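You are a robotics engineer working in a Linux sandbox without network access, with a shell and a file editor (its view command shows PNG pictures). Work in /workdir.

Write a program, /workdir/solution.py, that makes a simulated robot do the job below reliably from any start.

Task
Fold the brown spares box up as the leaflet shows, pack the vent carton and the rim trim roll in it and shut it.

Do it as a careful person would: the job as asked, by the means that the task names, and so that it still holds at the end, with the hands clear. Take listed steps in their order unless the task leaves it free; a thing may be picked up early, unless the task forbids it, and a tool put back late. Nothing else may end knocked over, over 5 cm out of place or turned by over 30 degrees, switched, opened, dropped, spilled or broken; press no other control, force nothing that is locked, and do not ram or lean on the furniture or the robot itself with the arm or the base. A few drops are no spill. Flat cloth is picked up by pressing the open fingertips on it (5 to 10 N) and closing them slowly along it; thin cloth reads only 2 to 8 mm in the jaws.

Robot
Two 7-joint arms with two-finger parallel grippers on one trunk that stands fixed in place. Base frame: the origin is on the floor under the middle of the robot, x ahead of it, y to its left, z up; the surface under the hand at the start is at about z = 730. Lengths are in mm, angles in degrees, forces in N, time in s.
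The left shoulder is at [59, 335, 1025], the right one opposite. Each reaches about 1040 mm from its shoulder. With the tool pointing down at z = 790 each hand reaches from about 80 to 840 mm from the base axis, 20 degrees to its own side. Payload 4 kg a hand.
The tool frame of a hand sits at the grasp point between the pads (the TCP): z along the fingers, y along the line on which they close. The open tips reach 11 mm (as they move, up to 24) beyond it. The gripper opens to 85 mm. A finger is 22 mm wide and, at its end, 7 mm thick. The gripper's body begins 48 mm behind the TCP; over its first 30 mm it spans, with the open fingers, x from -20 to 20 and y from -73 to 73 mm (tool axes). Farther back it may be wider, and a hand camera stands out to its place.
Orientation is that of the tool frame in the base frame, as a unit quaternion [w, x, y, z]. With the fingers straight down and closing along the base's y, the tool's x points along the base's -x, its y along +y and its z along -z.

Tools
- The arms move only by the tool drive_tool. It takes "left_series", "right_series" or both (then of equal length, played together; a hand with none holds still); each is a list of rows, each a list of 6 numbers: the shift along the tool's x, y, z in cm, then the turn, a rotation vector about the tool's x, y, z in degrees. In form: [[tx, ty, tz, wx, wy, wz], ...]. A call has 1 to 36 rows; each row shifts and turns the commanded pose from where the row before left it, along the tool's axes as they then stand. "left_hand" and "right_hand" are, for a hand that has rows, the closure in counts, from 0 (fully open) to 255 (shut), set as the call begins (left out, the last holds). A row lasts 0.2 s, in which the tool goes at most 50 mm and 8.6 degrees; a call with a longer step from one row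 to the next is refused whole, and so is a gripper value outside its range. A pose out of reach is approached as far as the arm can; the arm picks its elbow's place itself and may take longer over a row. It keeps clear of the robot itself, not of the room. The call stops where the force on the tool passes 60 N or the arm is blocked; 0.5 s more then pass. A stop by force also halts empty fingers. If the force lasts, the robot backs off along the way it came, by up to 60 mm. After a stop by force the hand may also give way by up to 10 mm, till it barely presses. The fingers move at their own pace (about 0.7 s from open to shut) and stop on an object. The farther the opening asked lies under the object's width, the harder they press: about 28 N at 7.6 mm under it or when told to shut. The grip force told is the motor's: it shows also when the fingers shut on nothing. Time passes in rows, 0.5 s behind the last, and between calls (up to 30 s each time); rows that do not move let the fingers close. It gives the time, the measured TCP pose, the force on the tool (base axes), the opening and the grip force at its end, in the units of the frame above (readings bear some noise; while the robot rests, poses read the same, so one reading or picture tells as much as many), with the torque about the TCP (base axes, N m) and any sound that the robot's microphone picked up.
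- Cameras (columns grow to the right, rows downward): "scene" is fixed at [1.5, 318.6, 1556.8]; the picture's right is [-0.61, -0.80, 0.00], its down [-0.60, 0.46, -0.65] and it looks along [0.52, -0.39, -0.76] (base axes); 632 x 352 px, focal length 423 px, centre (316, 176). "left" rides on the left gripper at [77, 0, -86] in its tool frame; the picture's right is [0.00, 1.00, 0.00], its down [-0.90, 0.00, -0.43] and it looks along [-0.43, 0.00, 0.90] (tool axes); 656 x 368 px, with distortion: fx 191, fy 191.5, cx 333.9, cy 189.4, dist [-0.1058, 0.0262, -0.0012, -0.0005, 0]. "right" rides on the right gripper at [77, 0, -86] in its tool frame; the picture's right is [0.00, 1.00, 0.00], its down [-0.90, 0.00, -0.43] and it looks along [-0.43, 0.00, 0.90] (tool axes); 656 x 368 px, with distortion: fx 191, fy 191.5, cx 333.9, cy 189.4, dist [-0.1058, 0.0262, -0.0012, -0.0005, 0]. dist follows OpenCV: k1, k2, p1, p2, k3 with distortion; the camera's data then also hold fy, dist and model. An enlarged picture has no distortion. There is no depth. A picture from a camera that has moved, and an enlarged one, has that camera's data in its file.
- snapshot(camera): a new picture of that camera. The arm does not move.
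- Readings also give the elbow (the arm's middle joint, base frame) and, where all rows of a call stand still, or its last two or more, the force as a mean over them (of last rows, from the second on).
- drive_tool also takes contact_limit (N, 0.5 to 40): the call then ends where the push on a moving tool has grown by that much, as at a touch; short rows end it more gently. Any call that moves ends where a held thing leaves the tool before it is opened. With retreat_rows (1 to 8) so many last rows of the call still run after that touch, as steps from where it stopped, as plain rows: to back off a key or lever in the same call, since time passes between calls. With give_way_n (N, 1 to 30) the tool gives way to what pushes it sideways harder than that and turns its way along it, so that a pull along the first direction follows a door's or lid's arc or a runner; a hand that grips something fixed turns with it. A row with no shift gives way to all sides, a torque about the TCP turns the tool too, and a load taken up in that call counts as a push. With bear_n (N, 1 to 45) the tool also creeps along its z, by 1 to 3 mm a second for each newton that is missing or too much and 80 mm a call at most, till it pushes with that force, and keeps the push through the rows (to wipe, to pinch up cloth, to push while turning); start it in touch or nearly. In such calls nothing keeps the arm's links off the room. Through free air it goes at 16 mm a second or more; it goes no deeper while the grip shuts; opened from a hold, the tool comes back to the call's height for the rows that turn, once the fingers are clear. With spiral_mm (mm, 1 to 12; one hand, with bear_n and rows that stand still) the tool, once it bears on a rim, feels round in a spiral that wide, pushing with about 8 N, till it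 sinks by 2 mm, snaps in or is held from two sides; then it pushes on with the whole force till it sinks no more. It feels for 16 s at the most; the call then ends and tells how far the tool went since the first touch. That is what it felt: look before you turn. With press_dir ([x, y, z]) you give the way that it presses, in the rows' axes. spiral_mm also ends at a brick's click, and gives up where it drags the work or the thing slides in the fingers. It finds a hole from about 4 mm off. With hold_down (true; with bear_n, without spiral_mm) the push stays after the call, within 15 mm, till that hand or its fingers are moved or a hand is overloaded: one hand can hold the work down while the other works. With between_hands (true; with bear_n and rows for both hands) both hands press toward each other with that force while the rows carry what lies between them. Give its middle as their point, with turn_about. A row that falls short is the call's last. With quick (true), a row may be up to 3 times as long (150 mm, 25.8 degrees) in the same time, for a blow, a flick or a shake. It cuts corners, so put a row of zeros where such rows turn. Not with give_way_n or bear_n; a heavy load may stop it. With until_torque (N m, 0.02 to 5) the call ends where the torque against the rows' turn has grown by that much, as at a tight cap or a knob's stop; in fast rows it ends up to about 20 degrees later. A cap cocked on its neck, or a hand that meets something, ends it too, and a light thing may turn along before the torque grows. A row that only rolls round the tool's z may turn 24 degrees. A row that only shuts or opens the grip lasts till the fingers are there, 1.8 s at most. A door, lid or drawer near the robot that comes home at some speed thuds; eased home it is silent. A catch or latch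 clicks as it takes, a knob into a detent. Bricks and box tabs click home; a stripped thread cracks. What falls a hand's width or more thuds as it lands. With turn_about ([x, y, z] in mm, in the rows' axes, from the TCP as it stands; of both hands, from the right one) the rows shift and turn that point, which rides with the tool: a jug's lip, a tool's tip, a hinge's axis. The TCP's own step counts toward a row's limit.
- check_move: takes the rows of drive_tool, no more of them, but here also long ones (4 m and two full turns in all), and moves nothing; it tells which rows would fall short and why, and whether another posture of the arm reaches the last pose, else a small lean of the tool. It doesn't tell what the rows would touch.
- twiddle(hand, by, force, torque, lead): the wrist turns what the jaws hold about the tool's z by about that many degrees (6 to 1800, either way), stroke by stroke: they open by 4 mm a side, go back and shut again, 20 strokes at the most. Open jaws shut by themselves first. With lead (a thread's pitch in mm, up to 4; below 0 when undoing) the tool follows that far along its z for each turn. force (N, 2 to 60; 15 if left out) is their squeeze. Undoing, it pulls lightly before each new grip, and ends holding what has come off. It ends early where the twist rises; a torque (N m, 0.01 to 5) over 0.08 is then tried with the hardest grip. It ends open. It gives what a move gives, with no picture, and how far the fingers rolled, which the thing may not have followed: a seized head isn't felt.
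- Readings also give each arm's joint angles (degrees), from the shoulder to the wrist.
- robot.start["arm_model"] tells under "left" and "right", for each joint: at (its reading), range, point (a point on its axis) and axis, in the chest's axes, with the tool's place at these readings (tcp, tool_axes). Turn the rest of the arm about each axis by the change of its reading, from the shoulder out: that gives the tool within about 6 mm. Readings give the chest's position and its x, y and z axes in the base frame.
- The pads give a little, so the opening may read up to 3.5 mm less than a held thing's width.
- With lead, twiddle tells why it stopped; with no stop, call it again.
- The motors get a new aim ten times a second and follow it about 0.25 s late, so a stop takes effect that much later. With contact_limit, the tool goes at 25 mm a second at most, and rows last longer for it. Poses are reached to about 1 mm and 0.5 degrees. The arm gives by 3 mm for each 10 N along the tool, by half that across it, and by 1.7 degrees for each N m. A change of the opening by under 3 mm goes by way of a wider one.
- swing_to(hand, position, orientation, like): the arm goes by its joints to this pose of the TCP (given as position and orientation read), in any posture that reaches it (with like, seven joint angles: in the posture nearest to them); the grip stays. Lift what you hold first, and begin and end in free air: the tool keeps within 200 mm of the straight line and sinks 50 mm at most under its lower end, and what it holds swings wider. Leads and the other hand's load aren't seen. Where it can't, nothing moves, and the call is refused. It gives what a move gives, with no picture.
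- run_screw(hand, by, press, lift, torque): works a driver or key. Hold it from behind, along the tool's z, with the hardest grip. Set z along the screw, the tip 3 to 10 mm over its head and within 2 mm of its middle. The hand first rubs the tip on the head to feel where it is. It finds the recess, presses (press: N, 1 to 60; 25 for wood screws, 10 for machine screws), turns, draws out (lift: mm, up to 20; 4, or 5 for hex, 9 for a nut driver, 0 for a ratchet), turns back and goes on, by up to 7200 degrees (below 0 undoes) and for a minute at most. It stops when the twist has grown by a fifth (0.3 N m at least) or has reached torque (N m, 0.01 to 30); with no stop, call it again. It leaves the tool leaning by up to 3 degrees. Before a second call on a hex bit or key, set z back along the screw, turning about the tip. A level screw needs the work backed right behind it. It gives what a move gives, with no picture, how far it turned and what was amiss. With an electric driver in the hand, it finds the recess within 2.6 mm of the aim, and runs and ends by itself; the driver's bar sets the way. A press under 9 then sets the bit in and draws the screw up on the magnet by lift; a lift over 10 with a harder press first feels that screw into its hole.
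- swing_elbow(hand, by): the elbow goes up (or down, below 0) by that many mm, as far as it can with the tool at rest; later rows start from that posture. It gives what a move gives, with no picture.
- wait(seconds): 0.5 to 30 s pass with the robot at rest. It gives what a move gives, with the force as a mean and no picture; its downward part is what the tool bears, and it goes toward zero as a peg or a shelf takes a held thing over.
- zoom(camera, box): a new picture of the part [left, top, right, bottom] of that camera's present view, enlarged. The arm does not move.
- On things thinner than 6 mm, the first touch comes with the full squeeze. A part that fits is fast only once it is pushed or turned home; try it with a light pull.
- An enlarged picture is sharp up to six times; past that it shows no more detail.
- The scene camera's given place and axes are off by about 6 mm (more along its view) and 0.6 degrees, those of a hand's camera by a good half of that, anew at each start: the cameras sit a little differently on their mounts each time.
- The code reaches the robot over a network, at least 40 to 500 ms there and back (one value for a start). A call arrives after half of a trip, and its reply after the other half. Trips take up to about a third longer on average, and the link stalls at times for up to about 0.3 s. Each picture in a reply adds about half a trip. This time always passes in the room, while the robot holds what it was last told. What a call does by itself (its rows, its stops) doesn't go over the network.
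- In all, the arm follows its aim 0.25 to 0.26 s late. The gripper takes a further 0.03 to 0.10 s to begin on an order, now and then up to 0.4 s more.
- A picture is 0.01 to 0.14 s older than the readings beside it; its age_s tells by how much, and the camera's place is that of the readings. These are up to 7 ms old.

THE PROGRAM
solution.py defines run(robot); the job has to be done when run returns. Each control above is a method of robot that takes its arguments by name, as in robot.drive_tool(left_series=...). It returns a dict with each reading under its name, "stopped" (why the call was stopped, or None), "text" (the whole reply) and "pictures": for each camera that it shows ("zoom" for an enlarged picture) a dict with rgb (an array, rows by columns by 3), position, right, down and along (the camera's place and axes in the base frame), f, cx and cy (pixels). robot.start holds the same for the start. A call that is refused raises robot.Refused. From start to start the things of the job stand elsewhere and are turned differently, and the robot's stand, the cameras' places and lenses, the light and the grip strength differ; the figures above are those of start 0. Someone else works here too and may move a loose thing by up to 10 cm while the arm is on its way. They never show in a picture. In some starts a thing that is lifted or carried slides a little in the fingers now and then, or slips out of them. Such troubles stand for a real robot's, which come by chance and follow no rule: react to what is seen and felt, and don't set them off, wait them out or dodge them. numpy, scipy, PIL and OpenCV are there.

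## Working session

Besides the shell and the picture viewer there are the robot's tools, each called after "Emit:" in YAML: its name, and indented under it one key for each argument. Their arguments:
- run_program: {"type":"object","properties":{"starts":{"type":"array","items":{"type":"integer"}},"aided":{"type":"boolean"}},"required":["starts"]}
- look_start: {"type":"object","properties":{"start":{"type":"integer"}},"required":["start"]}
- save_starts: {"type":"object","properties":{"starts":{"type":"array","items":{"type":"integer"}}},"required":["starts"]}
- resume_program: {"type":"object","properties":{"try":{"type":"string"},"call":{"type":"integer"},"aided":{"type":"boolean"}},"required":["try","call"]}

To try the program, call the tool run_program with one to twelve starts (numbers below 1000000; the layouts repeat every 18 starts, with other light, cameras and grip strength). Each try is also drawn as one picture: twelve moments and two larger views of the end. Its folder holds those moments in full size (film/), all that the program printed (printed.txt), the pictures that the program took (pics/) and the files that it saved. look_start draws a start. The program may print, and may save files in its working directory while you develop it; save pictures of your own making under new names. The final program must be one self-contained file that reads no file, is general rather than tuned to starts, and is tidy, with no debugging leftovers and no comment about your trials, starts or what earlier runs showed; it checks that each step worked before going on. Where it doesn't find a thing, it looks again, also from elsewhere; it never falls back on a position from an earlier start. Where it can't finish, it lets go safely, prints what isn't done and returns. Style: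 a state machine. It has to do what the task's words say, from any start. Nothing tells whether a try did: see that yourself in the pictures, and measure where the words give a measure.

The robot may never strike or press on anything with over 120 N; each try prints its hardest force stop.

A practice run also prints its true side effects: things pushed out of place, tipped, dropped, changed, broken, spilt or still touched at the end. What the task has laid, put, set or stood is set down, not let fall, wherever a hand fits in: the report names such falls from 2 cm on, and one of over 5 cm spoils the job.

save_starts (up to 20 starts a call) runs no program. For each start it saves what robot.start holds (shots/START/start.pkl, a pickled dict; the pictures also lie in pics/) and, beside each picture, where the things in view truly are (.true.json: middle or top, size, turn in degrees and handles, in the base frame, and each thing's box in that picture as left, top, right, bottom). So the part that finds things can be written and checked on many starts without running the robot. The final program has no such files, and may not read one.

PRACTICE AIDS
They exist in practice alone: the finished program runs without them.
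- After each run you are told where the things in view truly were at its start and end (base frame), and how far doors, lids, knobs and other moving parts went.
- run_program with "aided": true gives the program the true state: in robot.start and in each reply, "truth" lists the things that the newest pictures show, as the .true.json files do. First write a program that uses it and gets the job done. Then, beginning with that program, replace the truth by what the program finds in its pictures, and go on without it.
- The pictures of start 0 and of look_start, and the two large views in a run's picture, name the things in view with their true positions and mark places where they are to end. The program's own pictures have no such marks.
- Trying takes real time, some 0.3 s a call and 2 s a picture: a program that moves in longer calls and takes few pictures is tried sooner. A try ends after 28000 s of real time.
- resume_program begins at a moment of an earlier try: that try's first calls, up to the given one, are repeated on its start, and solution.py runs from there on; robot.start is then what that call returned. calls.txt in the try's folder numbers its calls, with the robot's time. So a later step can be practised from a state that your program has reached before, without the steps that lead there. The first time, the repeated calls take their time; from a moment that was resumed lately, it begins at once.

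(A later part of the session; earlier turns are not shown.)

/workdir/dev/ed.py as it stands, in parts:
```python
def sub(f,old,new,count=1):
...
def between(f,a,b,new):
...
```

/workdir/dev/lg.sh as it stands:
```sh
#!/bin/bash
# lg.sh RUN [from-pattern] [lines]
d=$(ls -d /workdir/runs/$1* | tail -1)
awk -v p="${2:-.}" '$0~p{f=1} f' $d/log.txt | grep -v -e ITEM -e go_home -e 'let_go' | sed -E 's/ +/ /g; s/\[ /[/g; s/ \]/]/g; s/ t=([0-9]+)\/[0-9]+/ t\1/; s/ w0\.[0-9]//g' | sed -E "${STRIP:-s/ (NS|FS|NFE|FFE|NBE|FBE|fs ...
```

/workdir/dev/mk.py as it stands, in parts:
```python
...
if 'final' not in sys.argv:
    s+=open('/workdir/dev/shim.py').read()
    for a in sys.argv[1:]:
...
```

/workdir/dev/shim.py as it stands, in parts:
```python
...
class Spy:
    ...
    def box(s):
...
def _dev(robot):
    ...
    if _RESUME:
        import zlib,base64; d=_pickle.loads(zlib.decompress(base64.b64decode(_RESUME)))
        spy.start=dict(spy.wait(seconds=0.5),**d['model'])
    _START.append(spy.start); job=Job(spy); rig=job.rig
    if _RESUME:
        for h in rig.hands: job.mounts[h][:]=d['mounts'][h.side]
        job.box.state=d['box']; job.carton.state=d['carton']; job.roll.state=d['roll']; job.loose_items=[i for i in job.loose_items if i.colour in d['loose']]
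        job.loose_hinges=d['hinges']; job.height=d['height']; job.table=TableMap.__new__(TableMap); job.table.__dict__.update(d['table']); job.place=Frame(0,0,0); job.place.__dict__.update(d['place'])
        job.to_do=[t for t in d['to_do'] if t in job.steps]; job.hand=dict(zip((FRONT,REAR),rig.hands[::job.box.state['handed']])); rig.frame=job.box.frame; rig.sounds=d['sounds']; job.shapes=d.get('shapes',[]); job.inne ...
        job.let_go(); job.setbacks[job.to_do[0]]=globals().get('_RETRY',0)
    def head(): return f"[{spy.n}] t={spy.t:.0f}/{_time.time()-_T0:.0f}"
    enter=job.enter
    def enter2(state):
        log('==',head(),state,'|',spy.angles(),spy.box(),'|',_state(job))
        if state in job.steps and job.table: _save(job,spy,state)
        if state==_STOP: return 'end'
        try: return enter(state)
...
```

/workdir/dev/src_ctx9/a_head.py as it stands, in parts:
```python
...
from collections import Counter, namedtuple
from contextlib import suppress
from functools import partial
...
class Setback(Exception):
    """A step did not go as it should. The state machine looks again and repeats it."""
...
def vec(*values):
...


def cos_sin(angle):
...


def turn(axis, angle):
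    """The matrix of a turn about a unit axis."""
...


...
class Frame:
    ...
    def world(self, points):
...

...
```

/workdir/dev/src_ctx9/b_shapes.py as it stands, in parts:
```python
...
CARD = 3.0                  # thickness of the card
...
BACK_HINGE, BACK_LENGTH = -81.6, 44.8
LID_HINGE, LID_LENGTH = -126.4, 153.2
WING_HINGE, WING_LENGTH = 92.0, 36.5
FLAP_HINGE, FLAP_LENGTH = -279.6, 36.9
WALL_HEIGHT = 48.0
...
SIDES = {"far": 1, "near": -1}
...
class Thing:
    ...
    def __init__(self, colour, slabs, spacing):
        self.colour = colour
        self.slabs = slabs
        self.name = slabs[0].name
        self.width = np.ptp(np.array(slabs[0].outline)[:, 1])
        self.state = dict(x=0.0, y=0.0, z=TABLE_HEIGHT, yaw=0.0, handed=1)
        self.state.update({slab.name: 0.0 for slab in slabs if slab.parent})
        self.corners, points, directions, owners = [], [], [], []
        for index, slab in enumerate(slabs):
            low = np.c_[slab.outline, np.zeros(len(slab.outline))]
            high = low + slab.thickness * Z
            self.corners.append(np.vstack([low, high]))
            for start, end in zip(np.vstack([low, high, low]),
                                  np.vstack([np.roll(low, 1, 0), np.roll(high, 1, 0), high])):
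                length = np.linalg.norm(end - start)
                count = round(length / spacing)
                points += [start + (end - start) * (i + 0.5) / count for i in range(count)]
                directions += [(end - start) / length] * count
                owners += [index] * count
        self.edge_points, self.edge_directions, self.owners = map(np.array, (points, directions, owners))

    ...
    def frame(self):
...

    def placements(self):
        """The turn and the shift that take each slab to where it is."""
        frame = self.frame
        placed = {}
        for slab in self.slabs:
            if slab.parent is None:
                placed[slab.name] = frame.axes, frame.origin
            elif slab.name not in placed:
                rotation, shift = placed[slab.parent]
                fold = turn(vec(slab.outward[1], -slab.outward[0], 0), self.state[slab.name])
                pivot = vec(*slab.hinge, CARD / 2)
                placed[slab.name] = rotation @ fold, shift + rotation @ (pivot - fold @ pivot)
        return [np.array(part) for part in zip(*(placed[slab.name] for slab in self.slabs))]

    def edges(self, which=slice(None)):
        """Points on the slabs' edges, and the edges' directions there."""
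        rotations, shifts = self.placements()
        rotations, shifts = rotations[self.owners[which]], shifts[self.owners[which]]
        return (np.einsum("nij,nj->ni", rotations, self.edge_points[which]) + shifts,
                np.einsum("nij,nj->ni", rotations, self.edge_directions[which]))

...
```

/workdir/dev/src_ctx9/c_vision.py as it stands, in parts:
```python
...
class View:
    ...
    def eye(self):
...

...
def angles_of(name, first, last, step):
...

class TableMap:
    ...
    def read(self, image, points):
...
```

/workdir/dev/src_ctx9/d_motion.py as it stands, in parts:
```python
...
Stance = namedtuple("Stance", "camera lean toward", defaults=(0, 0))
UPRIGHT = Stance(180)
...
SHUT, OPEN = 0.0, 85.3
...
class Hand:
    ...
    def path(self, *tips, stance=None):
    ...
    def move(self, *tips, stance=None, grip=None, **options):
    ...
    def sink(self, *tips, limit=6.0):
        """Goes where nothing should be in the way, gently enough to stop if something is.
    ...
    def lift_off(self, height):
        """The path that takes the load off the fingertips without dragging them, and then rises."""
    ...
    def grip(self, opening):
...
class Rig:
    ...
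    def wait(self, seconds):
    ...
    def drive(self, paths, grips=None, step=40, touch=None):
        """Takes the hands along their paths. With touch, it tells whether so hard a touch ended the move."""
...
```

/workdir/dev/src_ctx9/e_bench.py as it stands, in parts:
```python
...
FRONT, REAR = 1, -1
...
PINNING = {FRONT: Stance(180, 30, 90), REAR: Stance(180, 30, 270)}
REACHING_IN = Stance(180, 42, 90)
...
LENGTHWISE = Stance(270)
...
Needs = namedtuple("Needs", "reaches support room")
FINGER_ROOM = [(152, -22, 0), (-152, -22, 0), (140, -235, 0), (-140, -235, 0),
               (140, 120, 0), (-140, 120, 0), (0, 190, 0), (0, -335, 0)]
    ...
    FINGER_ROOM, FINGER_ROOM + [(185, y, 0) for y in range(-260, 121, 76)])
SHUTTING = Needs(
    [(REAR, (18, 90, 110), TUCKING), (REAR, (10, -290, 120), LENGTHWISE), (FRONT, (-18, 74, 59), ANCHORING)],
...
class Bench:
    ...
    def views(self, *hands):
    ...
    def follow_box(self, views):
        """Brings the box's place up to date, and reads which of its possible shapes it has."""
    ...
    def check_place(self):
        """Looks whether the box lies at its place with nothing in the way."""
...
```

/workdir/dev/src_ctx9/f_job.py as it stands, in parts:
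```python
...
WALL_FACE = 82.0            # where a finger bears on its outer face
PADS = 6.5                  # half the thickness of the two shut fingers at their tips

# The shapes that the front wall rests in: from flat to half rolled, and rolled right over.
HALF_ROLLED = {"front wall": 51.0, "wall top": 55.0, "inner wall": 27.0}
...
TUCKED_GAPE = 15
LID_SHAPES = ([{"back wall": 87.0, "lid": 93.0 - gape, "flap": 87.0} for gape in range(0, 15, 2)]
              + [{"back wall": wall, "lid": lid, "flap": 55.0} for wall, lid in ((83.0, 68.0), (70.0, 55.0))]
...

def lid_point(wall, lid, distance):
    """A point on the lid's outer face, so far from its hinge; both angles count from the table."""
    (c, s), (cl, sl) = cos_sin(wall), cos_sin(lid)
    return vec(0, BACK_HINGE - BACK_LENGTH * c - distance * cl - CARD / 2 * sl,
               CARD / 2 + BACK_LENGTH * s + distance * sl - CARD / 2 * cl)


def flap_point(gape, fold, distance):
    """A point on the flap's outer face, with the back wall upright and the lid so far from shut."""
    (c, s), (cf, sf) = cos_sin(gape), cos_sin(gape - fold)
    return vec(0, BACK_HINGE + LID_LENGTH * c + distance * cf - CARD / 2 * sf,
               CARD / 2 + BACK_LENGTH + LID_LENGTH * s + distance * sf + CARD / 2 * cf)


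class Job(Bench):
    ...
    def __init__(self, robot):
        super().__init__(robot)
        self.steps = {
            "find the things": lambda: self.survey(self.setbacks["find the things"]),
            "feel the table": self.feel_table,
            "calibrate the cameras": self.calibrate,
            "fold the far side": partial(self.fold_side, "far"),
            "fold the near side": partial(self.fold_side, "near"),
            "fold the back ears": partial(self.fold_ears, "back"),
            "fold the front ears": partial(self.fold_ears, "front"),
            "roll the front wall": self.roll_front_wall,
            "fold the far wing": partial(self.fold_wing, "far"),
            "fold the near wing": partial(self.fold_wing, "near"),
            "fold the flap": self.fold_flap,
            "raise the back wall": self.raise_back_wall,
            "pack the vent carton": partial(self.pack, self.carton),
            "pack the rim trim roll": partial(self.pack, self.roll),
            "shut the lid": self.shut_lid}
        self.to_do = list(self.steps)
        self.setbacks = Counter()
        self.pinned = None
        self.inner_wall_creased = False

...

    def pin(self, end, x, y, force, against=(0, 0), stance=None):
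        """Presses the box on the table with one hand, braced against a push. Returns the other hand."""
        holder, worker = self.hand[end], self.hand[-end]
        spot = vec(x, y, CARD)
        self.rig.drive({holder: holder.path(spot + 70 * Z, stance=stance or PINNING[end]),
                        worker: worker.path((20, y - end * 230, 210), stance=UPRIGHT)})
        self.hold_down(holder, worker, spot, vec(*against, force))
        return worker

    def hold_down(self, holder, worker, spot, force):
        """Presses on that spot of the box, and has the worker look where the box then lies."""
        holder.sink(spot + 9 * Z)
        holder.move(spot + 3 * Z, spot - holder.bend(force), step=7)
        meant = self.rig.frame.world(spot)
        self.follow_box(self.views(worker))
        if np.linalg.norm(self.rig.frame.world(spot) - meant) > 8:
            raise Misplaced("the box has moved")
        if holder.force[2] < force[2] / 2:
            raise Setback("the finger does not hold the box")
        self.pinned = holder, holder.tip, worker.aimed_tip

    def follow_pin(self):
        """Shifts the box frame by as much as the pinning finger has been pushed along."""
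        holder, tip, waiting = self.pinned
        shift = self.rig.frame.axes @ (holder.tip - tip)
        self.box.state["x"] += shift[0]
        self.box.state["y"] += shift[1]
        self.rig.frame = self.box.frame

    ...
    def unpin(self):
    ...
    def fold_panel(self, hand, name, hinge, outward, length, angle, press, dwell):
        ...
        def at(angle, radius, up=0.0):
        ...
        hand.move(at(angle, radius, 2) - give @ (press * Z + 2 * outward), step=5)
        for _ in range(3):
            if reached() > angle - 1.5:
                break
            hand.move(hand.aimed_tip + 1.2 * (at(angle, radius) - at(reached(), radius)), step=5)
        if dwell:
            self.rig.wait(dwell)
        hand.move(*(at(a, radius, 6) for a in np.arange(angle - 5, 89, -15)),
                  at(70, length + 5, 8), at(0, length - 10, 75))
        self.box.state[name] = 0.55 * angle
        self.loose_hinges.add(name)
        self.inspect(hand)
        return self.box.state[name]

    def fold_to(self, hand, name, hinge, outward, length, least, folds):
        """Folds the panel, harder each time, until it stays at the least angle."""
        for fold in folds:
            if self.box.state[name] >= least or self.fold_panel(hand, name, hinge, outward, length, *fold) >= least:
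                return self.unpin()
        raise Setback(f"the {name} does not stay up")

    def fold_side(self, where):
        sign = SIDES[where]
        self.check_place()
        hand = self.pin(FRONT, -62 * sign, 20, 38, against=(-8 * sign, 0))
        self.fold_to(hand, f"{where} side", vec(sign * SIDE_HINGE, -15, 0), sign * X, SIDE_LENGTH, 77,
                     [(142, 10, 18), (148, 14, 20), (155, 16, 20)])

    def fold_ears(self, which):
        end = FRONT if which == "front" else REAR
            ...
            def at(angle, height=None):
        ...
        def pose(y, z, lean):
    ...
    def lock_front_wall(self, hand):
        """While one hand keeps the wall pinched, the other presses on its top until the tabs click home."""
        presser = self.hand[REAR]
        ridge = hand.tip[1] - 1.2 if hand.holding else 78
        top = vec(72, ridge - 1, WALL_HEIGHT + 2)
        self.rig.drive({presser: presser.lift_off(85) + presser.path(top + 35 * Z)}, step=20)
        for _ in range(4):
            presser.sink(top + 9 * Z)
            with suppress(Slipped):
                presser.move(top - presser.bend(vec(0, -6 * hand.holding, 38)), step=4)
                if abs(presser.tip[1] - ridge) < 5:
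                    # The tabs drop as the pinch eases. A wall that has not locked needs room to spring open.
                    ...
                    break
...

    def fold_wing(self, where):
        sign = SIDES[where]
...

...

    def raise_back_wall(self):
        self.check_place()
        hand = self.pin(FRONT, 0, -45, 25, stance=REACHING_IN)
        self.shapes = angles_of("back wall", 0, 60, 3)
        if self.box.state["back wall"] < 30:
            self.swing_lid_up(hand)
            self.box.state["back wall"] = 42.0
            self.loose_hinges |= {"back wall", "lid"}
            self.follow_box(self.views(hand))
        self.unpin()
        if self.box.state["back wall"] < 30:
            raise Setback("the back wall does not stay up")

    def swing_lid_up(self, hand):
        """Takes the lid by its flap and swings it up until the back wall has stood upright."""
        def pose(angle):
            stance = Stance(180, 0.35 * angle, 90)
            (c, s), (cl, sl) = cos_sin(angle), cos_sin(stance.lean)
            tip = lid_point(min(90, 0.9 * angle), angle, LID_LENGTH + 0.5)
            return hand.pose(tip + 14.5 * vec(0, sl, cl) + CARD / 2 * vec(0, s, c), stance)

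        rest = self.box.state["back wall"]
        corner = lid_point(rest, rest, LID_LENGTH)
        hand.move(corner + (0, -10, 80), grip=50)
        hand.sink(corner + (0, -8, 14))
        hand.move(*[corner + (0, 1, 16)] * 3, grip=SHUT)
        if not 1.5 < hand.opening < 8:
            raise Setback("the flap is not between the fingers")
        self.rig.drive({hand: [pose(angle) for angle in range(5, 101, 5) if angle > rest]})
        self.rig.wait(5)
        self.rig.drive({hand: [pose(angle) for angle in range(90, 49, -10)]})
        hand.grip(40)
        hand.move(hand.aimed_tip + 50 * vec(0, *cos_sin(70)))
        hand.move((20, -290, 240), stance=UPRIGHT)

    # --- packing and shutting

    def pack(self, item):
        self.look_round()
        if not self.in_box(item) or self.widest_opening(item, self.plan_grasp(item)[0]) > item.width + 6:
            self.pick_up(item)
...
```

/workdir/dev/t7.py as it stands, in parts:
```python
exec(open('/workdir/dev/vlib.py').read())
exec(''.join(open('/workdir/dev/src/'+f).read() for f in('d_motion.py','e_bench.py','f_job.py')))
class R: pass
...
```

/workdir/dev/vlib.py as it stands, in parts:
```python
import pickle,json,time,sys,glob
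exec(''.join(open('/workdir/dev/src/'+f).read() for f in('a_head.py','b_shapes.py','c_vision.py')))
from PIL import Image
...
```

```bash
cd /workdir; cat dev/ed.py
python3 - <<'E'
exec(open('/workdir/dev/ed.py').read())
sub('b_shapes.py','''        self.name = slabs[0].name
''','''        self.name = self.resting_on = slabs[0].name
''')
between('b_shapes.py','''        """The turn and the shift that take each slab to where it is."""''','''    def edges(self''','''        """The turn and the shift that take each slab to where it is. The slab that the thing rests on
        keeps the place in the frame that it has with all hinges flat."""
        placed = {}
        for slab in self.slabs:
            if slab.parent is None:
                placed[slab.name] = np.eye(3), np.zeros(3)
            elif slab.name not in placed:
                rotation, shift = placed[slab.parent]
                fold = turn(vec(slab.outward[1], -slab.outward[0], 0), self.state[slab.name])
                pivot = vec(*slab.hinge, CARD / 2)
                placed[slab.name] = rotation @ fold, shift + rotation @ (pivot - fold @ pivot)
        rotations, shifts = map(np.array, zip(*(placed[slab.name] for slab in self.slabs)))
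        (rotation, shift), frame = placed[self.resting_on], self.frame
        return frame.axes @ rotation.T @ rotations, frame.world((shifts - shift) @ rotation)

''')
E
sed -n '/def placements/,/def outline/p' dev/src/b_shapes.py; grep -e '^==' runs/062_start61/log.txt | cut -c1-260; ls runs/062_start61
```

```text
def sub(f,old,new,count=1):
    p='/workdir/dev/src/'+f if '/' not in f else f; s=open(p).read()
    assert s.count(old)==count,(f,s.count(old),old[:60]); open(p,'w').write(s.replace(old,new))
def between(f,a,b,new):
    p='/workdir/dev/src/'+f if '/' not in f else f; s=open(p).read(); i=s.index(a); j=s.index(b,i); open(p,'w').write(s[:i]+new+s[j:])
    def placements(self):
        """The turn and the shift that take each slab to where it is. The slab that the thing rests on
        keeps the place in the frame that it has with all hinges flat."""
        placed = {}
        for slab in self.slabs:
            if slab.parent is None:
                placed[slab.name] = np.eye(3), np.zeros(3)
            elif slab.name not in placed:
                rotation, shift = placed[slab.parent]
                fold = turn(vec(slab.outward[1], -slab.outward[0], 0), self.state[slab.name])
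                pivot = vec(*slab.hinge, CARD / 2)
                placed[slab.name] = rotation @ fold, shift + rotation @ (pivot - fold @ pivot)
        rotations, shifts = map(np.array, zip(*(placed[slab.name] for slab in self.slabs)))
        (rotation, shift), frame = placed[self.resting_on], self.frame
        return frame.axes @ rotation.T @ rotations, frame.world((shifts - shift) @ rotation)

    def edges(self, which=slice(None)):
        """Points on the slabs' edges, and the edges' directions there."""
        rotations, shifts = self.placements()
        rotations, shifts = rotations[self.owners[which]], shifts[self.owners[which]]
        return (np.einsum("nij,nj->ni", rotations, self.edge_points[which]) + shifts,
                np.einsum("nij,nj->ni", rotations, self.edge_directions[which]))

    def outline(self, eye, room):
== [0] t=0/0 find the things |  box [531.0, -73.0, 731.0] -168.0 0 | est (0.0,0.0,730.0) 0.0 
== [5] t=5/10 feel the table |  box [531.0, -73.0, 731.0] -168.0 0 | est (529.2,-75.1,730.0) 11.4 
== [15] t=18/28 calibrate the cameras |  box [531.0, -73.0, 731.0] -168.0 0 | est (530.1,-74.6,729.8) 11.4 
== [27] t=35/52 fold the far side |  box [531.0, -73.0, 731.0] -168.0 0 | est (530.7,-73.5,729.8) 11.8 
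== [31] t=37/56 arrange |  box [531.0, -73.0, 731.0] -168.0 0 | est (530.7,-73.5,729.8) 11.7 
== [57] t=64/105 fold the far side |  box [477.0, -93.0, 732.0] 180.0 0 | est (476.2,-93.7,729.8) 0.1 
== [78] t=114/171 fold the near side | FS=87 FFE=-13 FBE=-13 box [476.0, -94.0, 731.0] 180.0 0 | est (475.7,-94.1,729.8) -0.3 fs=89
== [100] t=166/242 fold the back ears | NS=86 FS=87 NFE=-11 FFE=-13 NBE=-11 FBE=-13 box [475.0, -94.0, 731.0] 180.0 0 | est (474.5,-94.6,729.8) -0.1 fs=89 ns=87
== [122] t=206/370 fold the front ears | NS=82 FS=83 NFE=-11 FFE=-13 NBE=87 FBE=86 box [475.0, -94.0, 731.0] 180.0 0 | est (474.0,-94.0,729.8) -0.1 fs=84 fbe=88 ns=83 nbe=88
== [144] t=247/495 roll the front wall | NS=82 FS=83 NFE=86 FFE=86 NBE=87 FBE=86 box [475.0, -94.0, 731.0] 180.0 0 | est (474.6,-94.2,729.8) -0.2 fs=84 ffe=88 fbe=88 ns=83 nfe=88 nbe=88
== [182] t=313/645 fold the far wing | NS=90? FS=90 NFE=90 FFE=90 NBE=87 FBE=86 FW=89 WT=95 IW=85 box [475.0, -93.0, 732.0] -180.0 0 | est (475.5,-93.6,729.8) 0.4 fw=89 wt=86 iw=94 fs=89 ffe=88 fbe=88 ns=89 nfe=88 nbe=88
== [202] t=350/723 fold the near wing | NS=90 FS=90 NFE=90 FFE=90? NBE=87 FBE=85 FW=89? WT=94 IW=85 FWg=99 box [476.0, -94.0, 732.0] -180.0 0 | est (472.6,-92.8,729.8) 0.6 fw=89 wt=86 iw=94 fs=89 ffe=88 fbe=88 fw=99 ns=89 nfe=88 nbe=88
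== [223] t=389/804 fold the flap | NS=90 FS=90 NFE=90? FFE=90 NBE=87 FBE=85 FW=89? WT=94 IW=85? NW=97 FWg=98 box [476.0, -94.0, 732.0] -180.0 0 | est (475.7,-93.5,729.8) 0.1 fw=89 wt=86 iw=94 fs=89 ffe=88 fbe=88 fw=101 ns=89 nfe=88 nbe=88 nw=97
== [246] t=430/898 raise the back wall | NS=90 FS=90 NFE=90? FFE=90? NBE=87 FBE=85 FW=89 WT=94 IW=85 NW=97 FWg=98 FL=51 box [476.0, -95.0, 732.0] -180.0 0 | est (475.7,-95.1,729.8) 0.0 fw=89 wt=86 iw=94 f=49 fs=89 ffe=88 fbe=88 fw=99 ns=89 nfe=88 nbe=88 nw=97
== [267] t=474/1007 pack the vent carton | NS=90 FS=90 NFE=90 FFE=90 NBE=87 FBE=86 FW=89 WT=94 IW=85 BW=41 NW=97? FWg=98? FL=52 box [476.0, -95.0, 731.0] 180.0 0 | est (476.4,-95.9,729.8) -0.0 fw=89 wt=86 iw=94 bw=42 f=49 fs=89 ffe=88 fbe=88 fw=102 ns=89 nfe=8
== [289] t=504/1083 pack the rim trim roll | NS=90 FS=90? NFE=90 FFE=90 NBE=87 FBE=86? FW=89 WT=94 IW=85 BW=41 NW=97 FWg=98 FL=52 box [476.0, -95.0, 731.0] 180.0 0 | est (475.5,-95.9,729.8) 0.3 fw=89 wt=86 iw=94 bw=42 l=-1 f=52 fs=89 ffe=88 fbe=88 fw=99 ns=89 
== [311] t=530/1141 shut the lid | NS=90? FS=90 NFE=90 FFE=90 NBE=87? FBE=86 FW=89 WT=94 IW=85 BW=41 NW=97 FWg=98 FL=52 box [476.0, -95.0, 731.0] 180.0 0 | est (476.0,-95.8,729.8) 0.0 fw=89 wt=86 iw=94 bw=43 l=-2 f=52 fs=89 ffe=88 fbe=88 fw=99 ns=89 nfe=88 nbe
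== END [348] t=613/1350 [] NS=90? FS=90 NFE=90 FFE=90 NBE=89 FBE=89 FW=89 WT=94 IW=85 BW=87 LID=94 NW=94? FWg=96 FL=85 box [476.0, -96.0, 731.0] 180.0 0 | est (476.3,-95.4,729.8) 0.3 fw=89 wt=86 iw=94 bw=87 l=93 f=87 fs=89 ffe=88 fbe=88 fw=105 ns=89 nfe=88 nbe
calls.txt
film.png
log.txt
printed.txt
solution.py
state_100.pkl
state_122.pkl
state_144.pkl
state_15.pkl
state_182.pkl
state_202.pkl
state_223.pkl
state_246.pkl
state_267.pkl
state_27.pkl
state_289.pkl
state_311.pkl
state_5.pkl
state_57.pkl
state_78.pkl
```

```bash
cd /workdir; python3 - <<'E'
exec(open('/workdir/dev/ed.py').read())
sub('a_head.py','from contextlib import suppress','from contextlib import contextmanager, suppress')
sub('f_job.py','''            "fold the far wing": partial(self.fold_wing, "far"),
            "fold the near wing": partial(self.fold_wing, "near"),
            "fold the flap": self.fold_flap,
            "raise the back wall": self.raise_back_wall,
''','''            "raise the back wall": self.raise_back_wall,
            "fold the far wing": partial(self.fold_wing, "far"),
            "fold the near wing": partial(self.fold_wing, "near"),
            "fold the flap": self.fold_flap,
''')
between('f_job.py','    def pin(self','    def hold_down(','''    def pin(self, end, x, y, force, against=(0, 0), stance=None, way=()):
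        """Presses the box on the table with one hand, braced against a push. Returns the other hand."""
        holder, worker = self.hand[end], self.hand[-end]
        spot = vec(x, y, CARD)
        self.rig.drive({holder: holder.path([*way, spot][0] + 70 * Z, *way, stance=stance or PINNING[end]),
                        worker: worker.path((20, y - end * 230, 210), stance=UPRIGHT)})
        self.hold_down(holder, worker, spot, vec(*against, force))
        return worker

    @contextmanager
    def lid_pinned(self, x, y, against):
        """Tips the box back until its lid lies on the table, and pins it there for the other hand to work on.
        Afterward it eases the box down on its floor again."""
        def arc(x, y):
            return [vec(x, BACK_HINGE + (y - BACK_HINGE) * c, CARD + (BACK_HINGE - y) * s)
                    for c, s in map(cos_sin, np.arange(5, rest + 16, 5))]

        holder, rest = self.hand[FRONT], self.box.state["back wall"]
        self.box.resting_on = "lid"
        self.box.state["back wall"] = max(rest - SAG, 0.0)
        try:
            yield self.pin(FRONT, x, y, 38, against, way=arc(x, y)[::-1])
            way = arc(*holder.tip[:2])
            self.rig.drive({holder: holder.lift_off(0) + holder.path(*way, way[-1] + 50 * Z)}, step=20)
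        finally:
            self.box.resting_on = "floor"
            self.box.state["back wall"] = rest

''')
sub('f_job.py','holder, tip, waiting = self.pinned','holder, tip, _ = self.pinned')
sub('f_job.py','''                return self.unpin()
        raise Setback(f"the {name} does not stay up")''','''                return
        raise Setback(f"the {name} does not stay up")''')
sub('f_job.py','''                     [(142, 10, 18), (148, 14, 20), (155, 16, 20)])
''','''                     [(142, 10, 18), (148, 14, 20), (155, 16, 20)])
        self.unpin()
''')
sub('f_job.py','at(70, length + 5, 8), at(0, length - 10, 75))','at(min(angle, 70), length + 5, 8), at(0, length - 10, 75))')
between('f_job.py','    def fold_wing(self','    # --- packing and shutting','''    def raise_back_wall(self):
        self.check_place()
        if self.box.state["back wall"] > 30:
            return
        with self.lid_pinned(0, -185, against=(0, 8)) as hand:
            # The flat lid offers no hold, so its edge is turned up a little.
            self.bend_flap(hand, 18, [(45, 0, 0), (52, 0, 0)])
            self.take_flap(hand)
        self.shapes = angles_of("back wall", 0, 60, 3)
        holder, spot = self.hand[FRONT], vec(0, -45, CARD)
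        holder.move(spot + 70 * Z, stance=REACHING_IN)
        self.hold_down(holder, hand, spot, 25 * Z)
        self.swing_lid_up(hand)
        self.box.state["back wall"] = 42.0
        self.loose_hinges |= {"back wall", "lid"}
        self.follow_box(self.views(hand))
        self.unpin()
        if self.box.state["back wall"] <= 30:
            raise Setback("the back wall does not stay up")

    def bend_flap(self, hand, least, folds):
        hand.move(hand.aimed_tip, stance=LENGTHWISE)
        self.fold_to(hand, "flap", vec(0, FLAP_HINGE, 0), -Y, FLAP_LENGTH, least, folds)

    def take_flap(self, hand):
        """Slides one finger under the flap's edge and shuts the hand on it."""
        tip, stance = flap_hold(0)
        hand.move(tip + (0, -15, 70), stance=stance, grip=40)
        hand.sink(tip + (0, -15, 0), tip)
        hand.grip(SHUT)
        if not 1.5 < hand.opening < 8:
            raise Setback("the flap is not between the fingers")

    def swing_lid_up(self, hand):
        """Swings the lid up by its flap until the back wall has stood upright."""
        self.rig.drive({hand: [hand.pose(*flap_hold(angle)) for angle in range(5, 101, 5)]})
        self.rig.wait(5)
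        self.rig.drive({hand: [hand.pose(*flap_hold(angle)) for angle in range(90, 49, -10)]})
        hand.grip(40)
        hand.move(hand.aimed_tip + 50 * Z, stance=UPRIGHT)
        hand.move((20, -290, 240), grip=SHUT)

    def fold_wing(self, where):
        sign = SIDES[where]
        self.check_place()
        with self.lid_pinned(-62 * sign, -208, against=(-8 * sign, 0)) as hand:
            self.fold_to(hand, f"{where} wing", vec(sign * WING_HINGE, -238, 0), sign * X, WING_LENGTH, 91,
                         [(168, 5, 3), (170, 5, 5), (174, 6, 10)])

    def fold_flap(self):
        """The flap is only creased: its spring against the front wall is what keeps the lid shut."""
        self.check_place()
        with self.lid_pinned(0, -185, against=(0, 8)) as hand:
            self.bend_flap(hand, 40, [(98, 0, 0), (102, 0, 0)])

''')
sub('f_job.py','''def flap_point(gape''','''def flap_hold(angle):
    """The place and the stance of a hand that holds the flap, with the lid raised by that angle."""
    lean = 0.65 * angle - 30
    (c, s), (cl, sl) = cos_sin(angle), cos_sin(lean)
    hinge = lid_point(min(90, 0.9 * angle), angle, LID_LENGTH + 0.5) + CARD / 2 * vec(0, s, c)
    return hinge + 17 * vec(0, sl, cl), Stance(180, lean, 90)


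def flap_point(gape''')
sub('f_job.py','''PADS = 6.5                  # half the thickness of the two shut fingers at their tips
''','''PADS = 6.5                  # half the thickness of the two shut fingers at their tips
SAG = 12.0                  # how far the box's weight bends the back wall's crease while the lid is held down
''')
between('f_job.py','LID_SHAPES = (','\n\ndef lid_point','''LID_SHAPES = [{"back wall": wall, "lid": lid, "flap": flap} for wall, lid, flap in (
    *((87.0, 93.0 - gape, 87.0) for gape in range(0, 15, 2)), (83.0, 68.0, 55.0), (70.0, 55.0, 55.0),
    *((wall, lid, 53.0) for lid in (45.0, 30.0, 15.0, 0.0) for wall in (52.0, 42.0)))]
''')
between('e_bench.py','FINGER_ROOM = [','SHUTTING = Needs','''ON_TABLE = [(152, -22, 0), (-152, -22, 0), (140, -238, 0), (-140, -238, 0),
            (140, 120, 0), (-140, 120, 0), (0, 190, 0), (0, -335, 0)]
FINGER_ROOM = ON_TABLE + [(0, -365, 0)]
FOLDING = Needs(
    [(end, (sign * x, y, z), stance) for sign in (1, -1) for end, x, y, z, stance in (
        (REAR, 160, -22, 0, UPRIGHT), (REAR, 138, -92, 14, UPRIGHT), (FRONT, 138, 92, 14, UPRIGHT),
        (REAR, 146, -238, 0, UPRIGHT), (FRONT, 62, -208, 3, PINNING[FRONT]), (FRONT, 0, 50, 60, UPRIGHT),
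        (REAR, 0, -300, 16, PINNING[REAR]))],
    ON_TABLE, FINGER_ROOM + [(185, y, 0) for y in range(-260, 121, 76)])
''')
sub('f_job.py','top = vec(72, ridge - 1, WALL_HEIGHT + 2)','top = vec(72, ridge - 0.4, WALL_HEIGHT + 2)')
sub('f_job.py','if abs(presser.tip[1] - ridge) < 5:','if abs(presser.tip[1] - ridge) < 5 and presser.tip[2] > WALL_HEIGHT - 5:')
sub('/workdir/dev/shim.py',"job.to_do=[t for t in d['to_do'] if t in job.steps]","job.to_do=[t for t in job.steps if t in d['to_do']]")
E
python3 dev/t14.py 062 | cut -c1-200; python3 dev/mk.py resume=runs/062_start61/state_182.pkl
```

```text
062_start61 | NS=89 FS=89 WT=90 IW=35 y0 -1.4 WT=71 CC y -2.2 z 48.5 Fy -6.4 Fz 36.8 WT=81
062_start64 | NS=91 FS=90 WT=98 IW=22 y0 -3.7 WT=71 y -4.9 z 40.5 Fy -8.2 Fz 25.6 WT=73 CC
062_start65 | NS=90 FS=90 WT=97 IW=26 y0 -3.2 WT=72 CC y -1.9 z 48.7 Fy -5.5 Fz 37.4 WT=82
062_start66 | NS=89 FS=89 WT=89 IW=33 y0 -2.0 WT=72 CC y -1.4 z 49.3 Fy -6.7 Fz 36.8 WT=86
062_start67 | NS=90 FS=90 WT=98 IW=24 y0 -1.6 WT=72 CC y -3.1 z 46.5 Fy -9.0 Fz 36.7 WT=85
062_start68 | NS=89 FS=89 WT=89 IW=35 y0 -3.0 WT=70 CC y -3.8 z 47.3 Fy -8.9 Fz 38.2 WT=80
062_start69 | NS=90 FS=90 WT=91 IW=31 y0 -2.4 WT=71 CC y -3.8 z 46.2 Fy -9.5 Fz 37.0 WT=88
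062_start70 | NS=89 FS=89 WT=84 IW=39 y0 -2.2 WT=71 CC y -3.1 z 46.9 Fy -8.1 Fz 36.4 WT=82
062_start73 | NS=90 FS=90 WT=93 IW=30 y0 -2.3 WT=72 CC y -2.2 z 49.0 Fy -7.5 Fz 37.0 WT=82
062_start75 | NS=88 FS=88 WT=79 IW=49 y0 -2.3 WT=71 CC y -3.7 z 46.8 Fy -7.8 Fz 34.7 WT=81
062_start78 | NS=89 FS=89 WT=85 IW=40 y0 -2.7 WT=71 y -6.5 z 38.5 Fy -8.8 Fz 25.0 WT=78 CC y -3.2 z 47.0 Fy -9.5 Fz 38.1 WT=81
062_start81 | NS=89 FS=89 WT=87 IW=39 y0 -1.4 WT=71 y -2.6 z 47.8 Fy -9.2 Fz 33.4 WT=73 CC
1779 lines 454850 bytes
```

Emit:
resume_program:
  try: "062_start61"
  call: 182
  aided: true

```text
start 61: the program ran to its end; ended at 474 s after 110 calls; force stops 0; side effects: none; picture: runs/063_start61/film.png
truly, at the start (base frame, mm): brown spares box middle [531.0, -73.0, 731.0], turned -168.0 degrees; vent carton middle [512.0, 183.0, 744.0], turned 72.0 degrees; brown spares box inside top [531.0, -75.0, 733.0], turned -168.0 degrees; rim trim roll middle [609.0, 172.0, 740.0], turned -107.0 degrees; brown spares box inner wall middle [500.0, 79.0, 731.0], turned to 0.0 degrees (shut 90.0, open 0.0); brown spares box back wall middle [552.0, -175.0, 731.0], turned to -0.0 degrees (shut 90.0, open 0.0); brown spares box wall top middle [505.0, 54.0, 731.0], turned to -0.0 degrees (shut 90.0, open 0.0); brown spares box right back ear middle [436.0, -199.0, 731.0], turned to 0.0 degrees (shut 90.0, open 0.0); brown spares box lid middle [572.0, -272.0, 731.0], turned to 0.0 degrees (shut 90.0, open 0.0); brown spares box right lid wing middle [466.0, -297.0, 731.0], turned to 0.0 degrees (shut 90.0, open 0.0); brown spares box front wall middle [510.0, 29.0, 731.0], turned to -0.0 degrees (shut 90.0, open 0.0); brown spares box right side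 middle [414.0, -97.0, 731.0], turned to 0.0 degrees (shut 90.0, open 0.0); brown spares box left front ear middle [626.0, 55.0, 731.0], turned to -0.0 degrees (shut 90.0, open 0.0); brown spares box left back ear middle [669.0, -151.0, 731.0], turned to 0.0 degrees (shut 90.0, open 0.0); brown spares box right front ear middle [393.0, 7.0, 731.0], turned to -0.0 degrees (shut 90.0, open 0.0); brown spares box left lid wing middle [680.0, -253.0, 731.0], turned to 0.0 degrees (shut 90.0, open 0.0)
truly, at the end (base frame, mm): brown spares box middle [475.0, -105.0, 778.0], turned -178.0 degrees; vent carton middle [512.0, 183.0, 744.0], turned 72.0 degrees; brown spares box inside top [475.0, -107.0, 778.0], turned -178.0 degrees; rim trim roll middle [609.0, 172.0, 740.0], turned -107.0 degrees; brown spares box wall top middle [474.0, -66.0, 860.0], turned to 94.4 degrees (shut 90.0, open 0.0); brown spares box front wall middle [473.0, -51.0, 844.0], turned to 89.4 degrees (shut 90.0, open 0.0); brown spares box inner wall middle [474.0, -57.0, 839.0], turned to 84.7 degrees (shut 90.0, open 0.0); brown spares box left side middle [572.0, -115.0, 797.0], turned to 89.7 degrees (shut 90.0, open 0.0); brown spares box left lid wing middle [570.0, -294.0, 749.0], turned to 98.0 degrees (shut 90.0, open 0.0); brown spares box left back ear middle [548.0, -182.0, 751.0], turned to 85.6 degrees (shut 90.0, open 0.0); brown spares box lid middle [480.0, -294.0, 732.0], turned to -0.0 degrees (shut 90.0, open 0.0); brown spares box back wall middle [478.0, -195.0, 732.0], turned to 34.9 degrees (shut 90.0, open 0.0); brown spares box right back ear middle [406.0, -186.0, 751.0], turned to 85.8 degrees (shut 90.0, open 0.0); brown spares box right side middle [379.0, -121.0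, 797.0], turned to 89.7 degrees (shut 90.0, open 0.0); brown spares box lid flap middle [483.0, -385.0, 741.0], turned to 32.5 degrees (shut 90.0, open 0.0); brown spares box right lid wing middle [371.0, -300.0, 732.0], turned to 0.6 degrees (shut 90.0, open 0.0)
truly, parts that move: brown spares box inner wall turns from 90 (shut) to 0 (open) degrees: 0 at the start, 0 to 110.5 on the way, 84.7 at the end; brown spares box back wall turns from 90 (shut) to 0 (open) degrees: -0 at the start, -1.8 to 88.9 on the way, 34.9 at the end; brown spares box wall top turns from 90 (shut) to 0 (open) degrees: -0 at the start, -0 to 98.4 on the way, 94.4 at the end; brown spares box right back ear turns from 90 (shut) to 0 (open) degrees: 0 at the start, -27.5 to 168.2 on the way, 85.8 at the end; brown spares box lid turns from 90 (shut) to 0 (open) degrees: 0 at the start, -0.9 to 10.4 on the way, -0 at the end; brown spares box right lid wing turns from 90 (shut) to 0 (open) degrees: 0 at the start, 0 to 0.6 on the way, 0.6 at the end; brown spares box front wall turns from 90 (shut) to 0 (open) degrees: -0 at the start, -0.1 to 91.1 on the way, 89.4 at the end; brown spares box right side turns from 90 (shut) to 0 (open) degrees: 0 at the start, 0 to 145.9 on the way, 89.7 at the end
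fold the near wing: the box is not to be seen
fold the near wing: the box is not to be seen
fold the near wing: the box is not to be seen
fold the near wing: the box is not to be seen
fold the near wing: the box is not to be seen
Not done: fold the near wing, fold the flap, pack the vent carton, pack the rim trim roll, shut the lid
```

```bash
cd /workdir; W=200 dev/lg.sh 063_start61 'raise the back' 75 | sed -E 's/ (FW|WT|IW|fw|wt|iw)=-?[0-9]+\??//g'
```

```text
== [5] t320 raise the back wall | box [475.0, -90.0, 732.0] -179.0 0 | est (475.5,-93.6,729.8) 0.4
 [10] t322 LOOK q=0.95 est (474.4,-90.4,729.8) 1.3 | box [475.0, -90.0, 732.0] -179.0 0 
 [11] t326 pin l [-0.7 -184.2 10.3] e[-0.7 0.4 -1.7] F[0.1 -0.5 0.2] r [22.5 -415.4 208.5] e[2.5 -0.4 -1.5] F[-0.4 0.7 0.8]
 [12] t327 hold_down l [-0.2 -185.4 11.9] e[-0.2 -0.4 -0.1] F[-0.2 0.3 0.8]
 [13] t329 hold_down l [-0.9 -185.6 3.6] e[7.9 -5.1 32.1] F[-1.2 8.4 38.1]
 [14] t329 LOOK q=0.93 est (471.0,-89.9,729.8) 1.9 | box [475.0, -90.0, 732.0] -179.0 0 
 [16] t338 bend_flap r [18. -415.2 209.9] e[-0.9 0.6 -0.1] F[-1.5 -1.6 -0.3]
 [17] t340 set_against_edge r [-0.4 -334.6 70.4] e[-0.4 -0.1 0.4] F[0.2 0.7 -0.5]
 [18] t343 set_against_edge r [0.4 -334.7 5.9] e[0.4 -0.2 -0.1] F[-0.5 0.3 0.3]
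 [19] t346 set_against_edge r [0. -328.1 0.2] e[1.5 -11.9 3.2] F[0. -16.5 4.1]
 [20] t347 fold_panel r [-0.1 -324.2 17.4] e[1.9 -12.1 1.] F[1.2 -16.3 3.1] FL=28
 [21] t348 fold_panel r [0.4 -337.7 1.7] e[0.4 -0.2 0.7] F[0.5 -0. -0.5] FL=8
 [22] t350 fold_panel r [-0.1 -319.2 20.7] e[0.6 -6.8 1.] F[-1.4 -9.5 2.9] FL=42
 [23] t351 fold_panel r [-0.1 -316.1 24.] e[0. -5.6 1.] F[-2.4 -8.4 4.] FL=50
 [24] t352 fold_panel r [0.1 -314. 25.5] e[0.1 -5. 0.8] F[-1.9 -8. 2.5] FL=54
 [25] t354 fold_panel r [1. -316.2 73.8] e[1. 1.3 -1.2] F[0.3 0.1 -0.3] FL=23
 [26] t355 inspect r [18.3 -417.1 210.3] e[-0.6 -1.3 0.3] F[-0.5 -0.4 0.6] FL=23
 [27] t355 LOOK q=0.93 est (472.7,-91.0,729.8) 1.5 f=22 | box [475.0, -91.0, 732.0] -179.0 0 FL=23
 [29] t364 take_flap r [0.5 -303.7 86.1] e[0.5 -0.1 -0.1] F[0.2 -0.2 0.3] w40.1 FL=23
 ELBOW 30 [230.1 -699.6 1137.1]
 [30] t368 take_flap r [1.1 -290.4 15.8] e[1.1 -1.8 -0.4] F[0.1 -2.8 0.] w40.5 FL=24
 ELBOW 31 [230.1 -699.6 1137.1]
 [31] t370 take_flap r [1.5 -289.8 18.3] e[1.5 -1.2 2.] F[-1.2 -1.5 3.7] w3.0 FL=59
 ELBOW 32 [227.8 -697.7 1138.3]
 [32] t372 lid_pinned l [-0.1 -182.1 78.9] e[-0.5 0.1 -1.] F[-0.6 0.4 0.4] FL=58
 ELBOW 33 [227.8 -697.7 1138.3]
 [33] t374 raise_back_wall l [-1.1 -44.9 73.5] e[-1.1 0.1 0.5] F[-0. -0.1 0.9] FL=58
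 ELBOW 34 [227.8 -697.7 1138.3]
 [34] t377 hold_down l [-0.9 -45.2 11.1] e[-0.9 -0.2 -0.9] F[-0. -0.2 0.1] FL=58
 ELBOW 35 [227.8 -697.7 1138.3]
 [35] t379 hold_down l [-0.9 -45.1 5.9] e[3.8 -5. 20.1] F[-1.3 0.3 29.3] FL=59
 [36] t379 LOOK q=0.89 est (474.2,-90.9,729.8) 1.4 bw=1 f=57 | box [474.0, -90.0, 731.0] -178.0 0 FL=59
 [37] t384 swing_lid_up r [0. -46. 213.5] e[0. -0.8 1.9] F[-1.6 0.1 2.9] w3.0 BW=89 LID=10 FL=26
 [39] t391 swing_lid_up r [1.2 -213.2 168.4] e[1.2 -1.9 0.5] F[-2.9 0.3 0.9] w3.0 BW=46 LID=2 FL=44
 [40] t392 swing_lid_up r [2.2 -214.4 168.] e[2.2 -3.1 0.1] F[-0.4 -0.4 0.2] w40.7 BW=43 FL=33
 [41] t393 swing_lid_up r [1.5 -213. 216.7] e[1.5 -1.7 -1.2] F[0.6 -0.1 -0.8] w40.7 BW=41 FL=33
 [42] t395 swing_lid_up r [21.1 -289.2 239.8] e[1.1 0.8 -0.2] F[0.9 0.4 -0.7] BW=41 FL=33
 [43] t395 LOOK q=0.93 est (474.3,-90.9,729.8) 1.6 bw=42 l=-2 f=57 | box [475.0, -90.0, 731.0] -178.0 0 BW=41 FL=33
 [44] t398 unpin l [-1.7 -44.1 89.5] e[0.4 1.2 -0.5] F[-0.4 -0.6 0.1] BW=41 FL=33
== [44] t398 fold the far wing | BW=41 FL=33 box [474.0, -90.0, 731.0] -178.0 0 | est (474.3,-90.9,729.8) 1.6 bw=42 l=-2 f=57
 [49] t401 LOOK q=0.95 est (474.3,-90.6,729.8) 1.6 bw=43 l=-3 f=34 | box [474.0, -90.0, 731.0] -178.0 0 
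 [50] t406 pin l [-62.6 -207.8 14.7] e[-0.6 -0.3 0.7] F[0.5 0.1 0.8] r [18.1 -438. 208.1] e[-1.9 -0. -1.9] F[-0.2 0.8 -0.6] BW=35 LID=-1 FL=32
 [51] t407 hold_down l [-62.5 -207.5 12.7] e[-0.5 0.5 0.7] F[0.7 0.4 0.] BW=35 LID=-1 FL=32
 [52] t409 hold_down l [-62.1 -207.4 3.7] e[-2. -11.2 31.5] F[-8.8 2.3 36.5] BW=35 FL=32
 [53] t409 LOOK q=0.94 est (473.7,-89.7,729.8) 1.5 bw=28 l=1 f=31 | box [475.0, -105.0, 778.0] -178.0 35 
 [54] t412 set_against_edge r [145.5 -237.2 69.9] e[-1. 0.8 -0.1] F[-0.1 -0.7 -0.4] BW=35 NW=1 FL=32
 [55] t416 set_against_edge r [146.8 -239. 6.3] e[0.3 -1. 0.3] F[0.9 0.1 0.1] BW=35 NW=1 FL=32
 [56] t418 set_against_edge r [141.1 -238.2 0.3] e[12.6 -0.5 6.8] F[18.6 -0.4 3.2] BW=35 NW=1 FL=32
 [57] t419 fold_panel r [136.6 -238.2 18.2] e[11.7 -0.4 5.5] F[16.9 0.4 2.2] BW=35 NW=1 FWg=29 FL=32
 [58] t421 fold_panel r [150.2 -238.3 0.6] e[0.7 -0.3 -0.4] F[-0.1 -0.1 -1.4] BW=35 NW=1 FWg=9 FL=32
 [59] t424 fold_panel r [82.3 -238.5 21.6] e[2.4 -0.5 3.2] F[4.7 -0.1 1.8] BW=35 NW=1 FWg=140 FL=32
 [60] t425 fold_panel r [73.9 -238.9 7.6] e[2. -0.8 3.2] F[2.9 0.7 3.] BW=35 NW=1 FWg=171 FL=32
 [62] t431 fold_panel r [131.6 -239.5 74.6] e[2.1 -1.5 -0.4] F[-0.6 0.6 -0.1] BW=35 NW=1 FWg=98 FL=32
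 [63] t433 inspect r [21.7 -437.8 210.6] e[0.1 1.1 0.6] F[0.3 0.1 0.2] BW=35 NW=1 FWg=98 FL=32
 [64] t433 LOOK q=0.94 est (474.2,-91.5,729.8) 1.4 bw=27 l=1 f=31 | box [475.0, -106.0, 778.0] -178.0 35 BW=35 NW=1 FWg=98 FL=32
 [65] t437 lid_pinned l [-60.1 -153.3 154.7] e[0.8 0.3 -1.1] F[0.5 -0.4 0.6] BW=35 NW=1 FWg=98 FL=32?
== [65] t437 fold the near wing | BW=35 NW=1 FWg=98 FL=32? box [475.0, -105.0, 778.0] -178.0 35 | est (474.2,-91.5,729.8) 1.4 bw=43 l=1 f=31
 [70] t442 LOOK q=0.21 est (474.2,-91.5,729.8) 1.4 bw=43 l=1 f=31 | box [475.0, -105.0, 778.0] -178.0 35 
!! SETBACK [70] t442 Setback the box is not to be seen
== [70] t442 recover | BW=35 NW=1? FWg=98 FL=32? box [475.0, -105.0, 778.0] -178.0 35 | est (474.2,-91.5,729.8) 1.4 bw=43 l=1 f=31
== [74] t446 fold the near wing | BW=35 NW=1? FWg=98 FL=32? box [475.0, -105.0, 778.0] -178.0 35 | est (474.2,-91.5,729.8) 1.4 bw=43 l=1 f=31
 [79] t449 LOOK q=0.21 est (474.2,-91.5,729.8) 1.4 bw=43 l=1 f=31 | box [475.0, -105.0, 778.0] -178.0 35 
!! SETBACK [79] t449 Setback the box is not to be seen
== [79] t449 recover | BW=35 NW=1? FWg=98 FL=32? box [475.0, -105.0, 778.0] -178.0 35 | est (474.2,-91.5,729.8) 1.4 bw=43 l=1 f=31
== [83] t454 fold the near wing | BW=35 NW=1? FWg=98 FL=32? box [475.0, -105.0, 778.0] -178.0 35 | est (474.2,-91.5,729.8) 1.4 bw=43 l=1 f=31
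 [88] t456 LOOK q=0.21 est (474.2,-91.5,729.8) 1.4 bw=43 l=1 f=31 | box [475.0, -105.0, 778.0] -178.0 35 
!! SETBACK [88] t456 Setback the box is not to be seen
== [88] t456 recover | BW=35 NW=1? FWg=98 FL=32? box [475.0, -105.0, 778.0] -178.0 35 | est (474.2,-91.5,729.8) 1.4 bw=43 l=1 f=31
== [92] t460 fold the near wing | BW=35 NW=1? FWg=98 FL=32? box [475.0, -105.0, 778.0] -178.0 35 | est (474.2,-91.5,729.8) 1.4 bw=43 l=1 f=31
 [97] t463 LOOK q=0.21 est (474.2,-91.5,729.8) 1.4 bw=43 l=1 f=31 | box [475.0, -105.0, 778.0] -178.0 35 
!! SETBACK [97] t463 Setback the box is not to be seen
== [97] t463 recover | BW=35 NW=1? FWg=98 FL=32? box [475.0, -105.0, 778.0] -178.0 35 | est (474.2,-91.5,729.8) 1.4 bw=43 l=1 f=31
== [101] t468 fold the near wing | BW=35 NW=1? FWg=98 FL=32? box [475.0, -105.0, 778.0] -178.0 35 | est (474.2,-91.5,729.8) 1.4 bw=43 l=1 f=31
 [106] t470 LOOK q=0.21 est (474.2,-91.5,729.8) 1.4 bw=43 l=1 f=31 | box [475.0, -105.0, 778.0] -178.0 35 
!! SETBACK [106] t470 Setback the box is not to be seen
```

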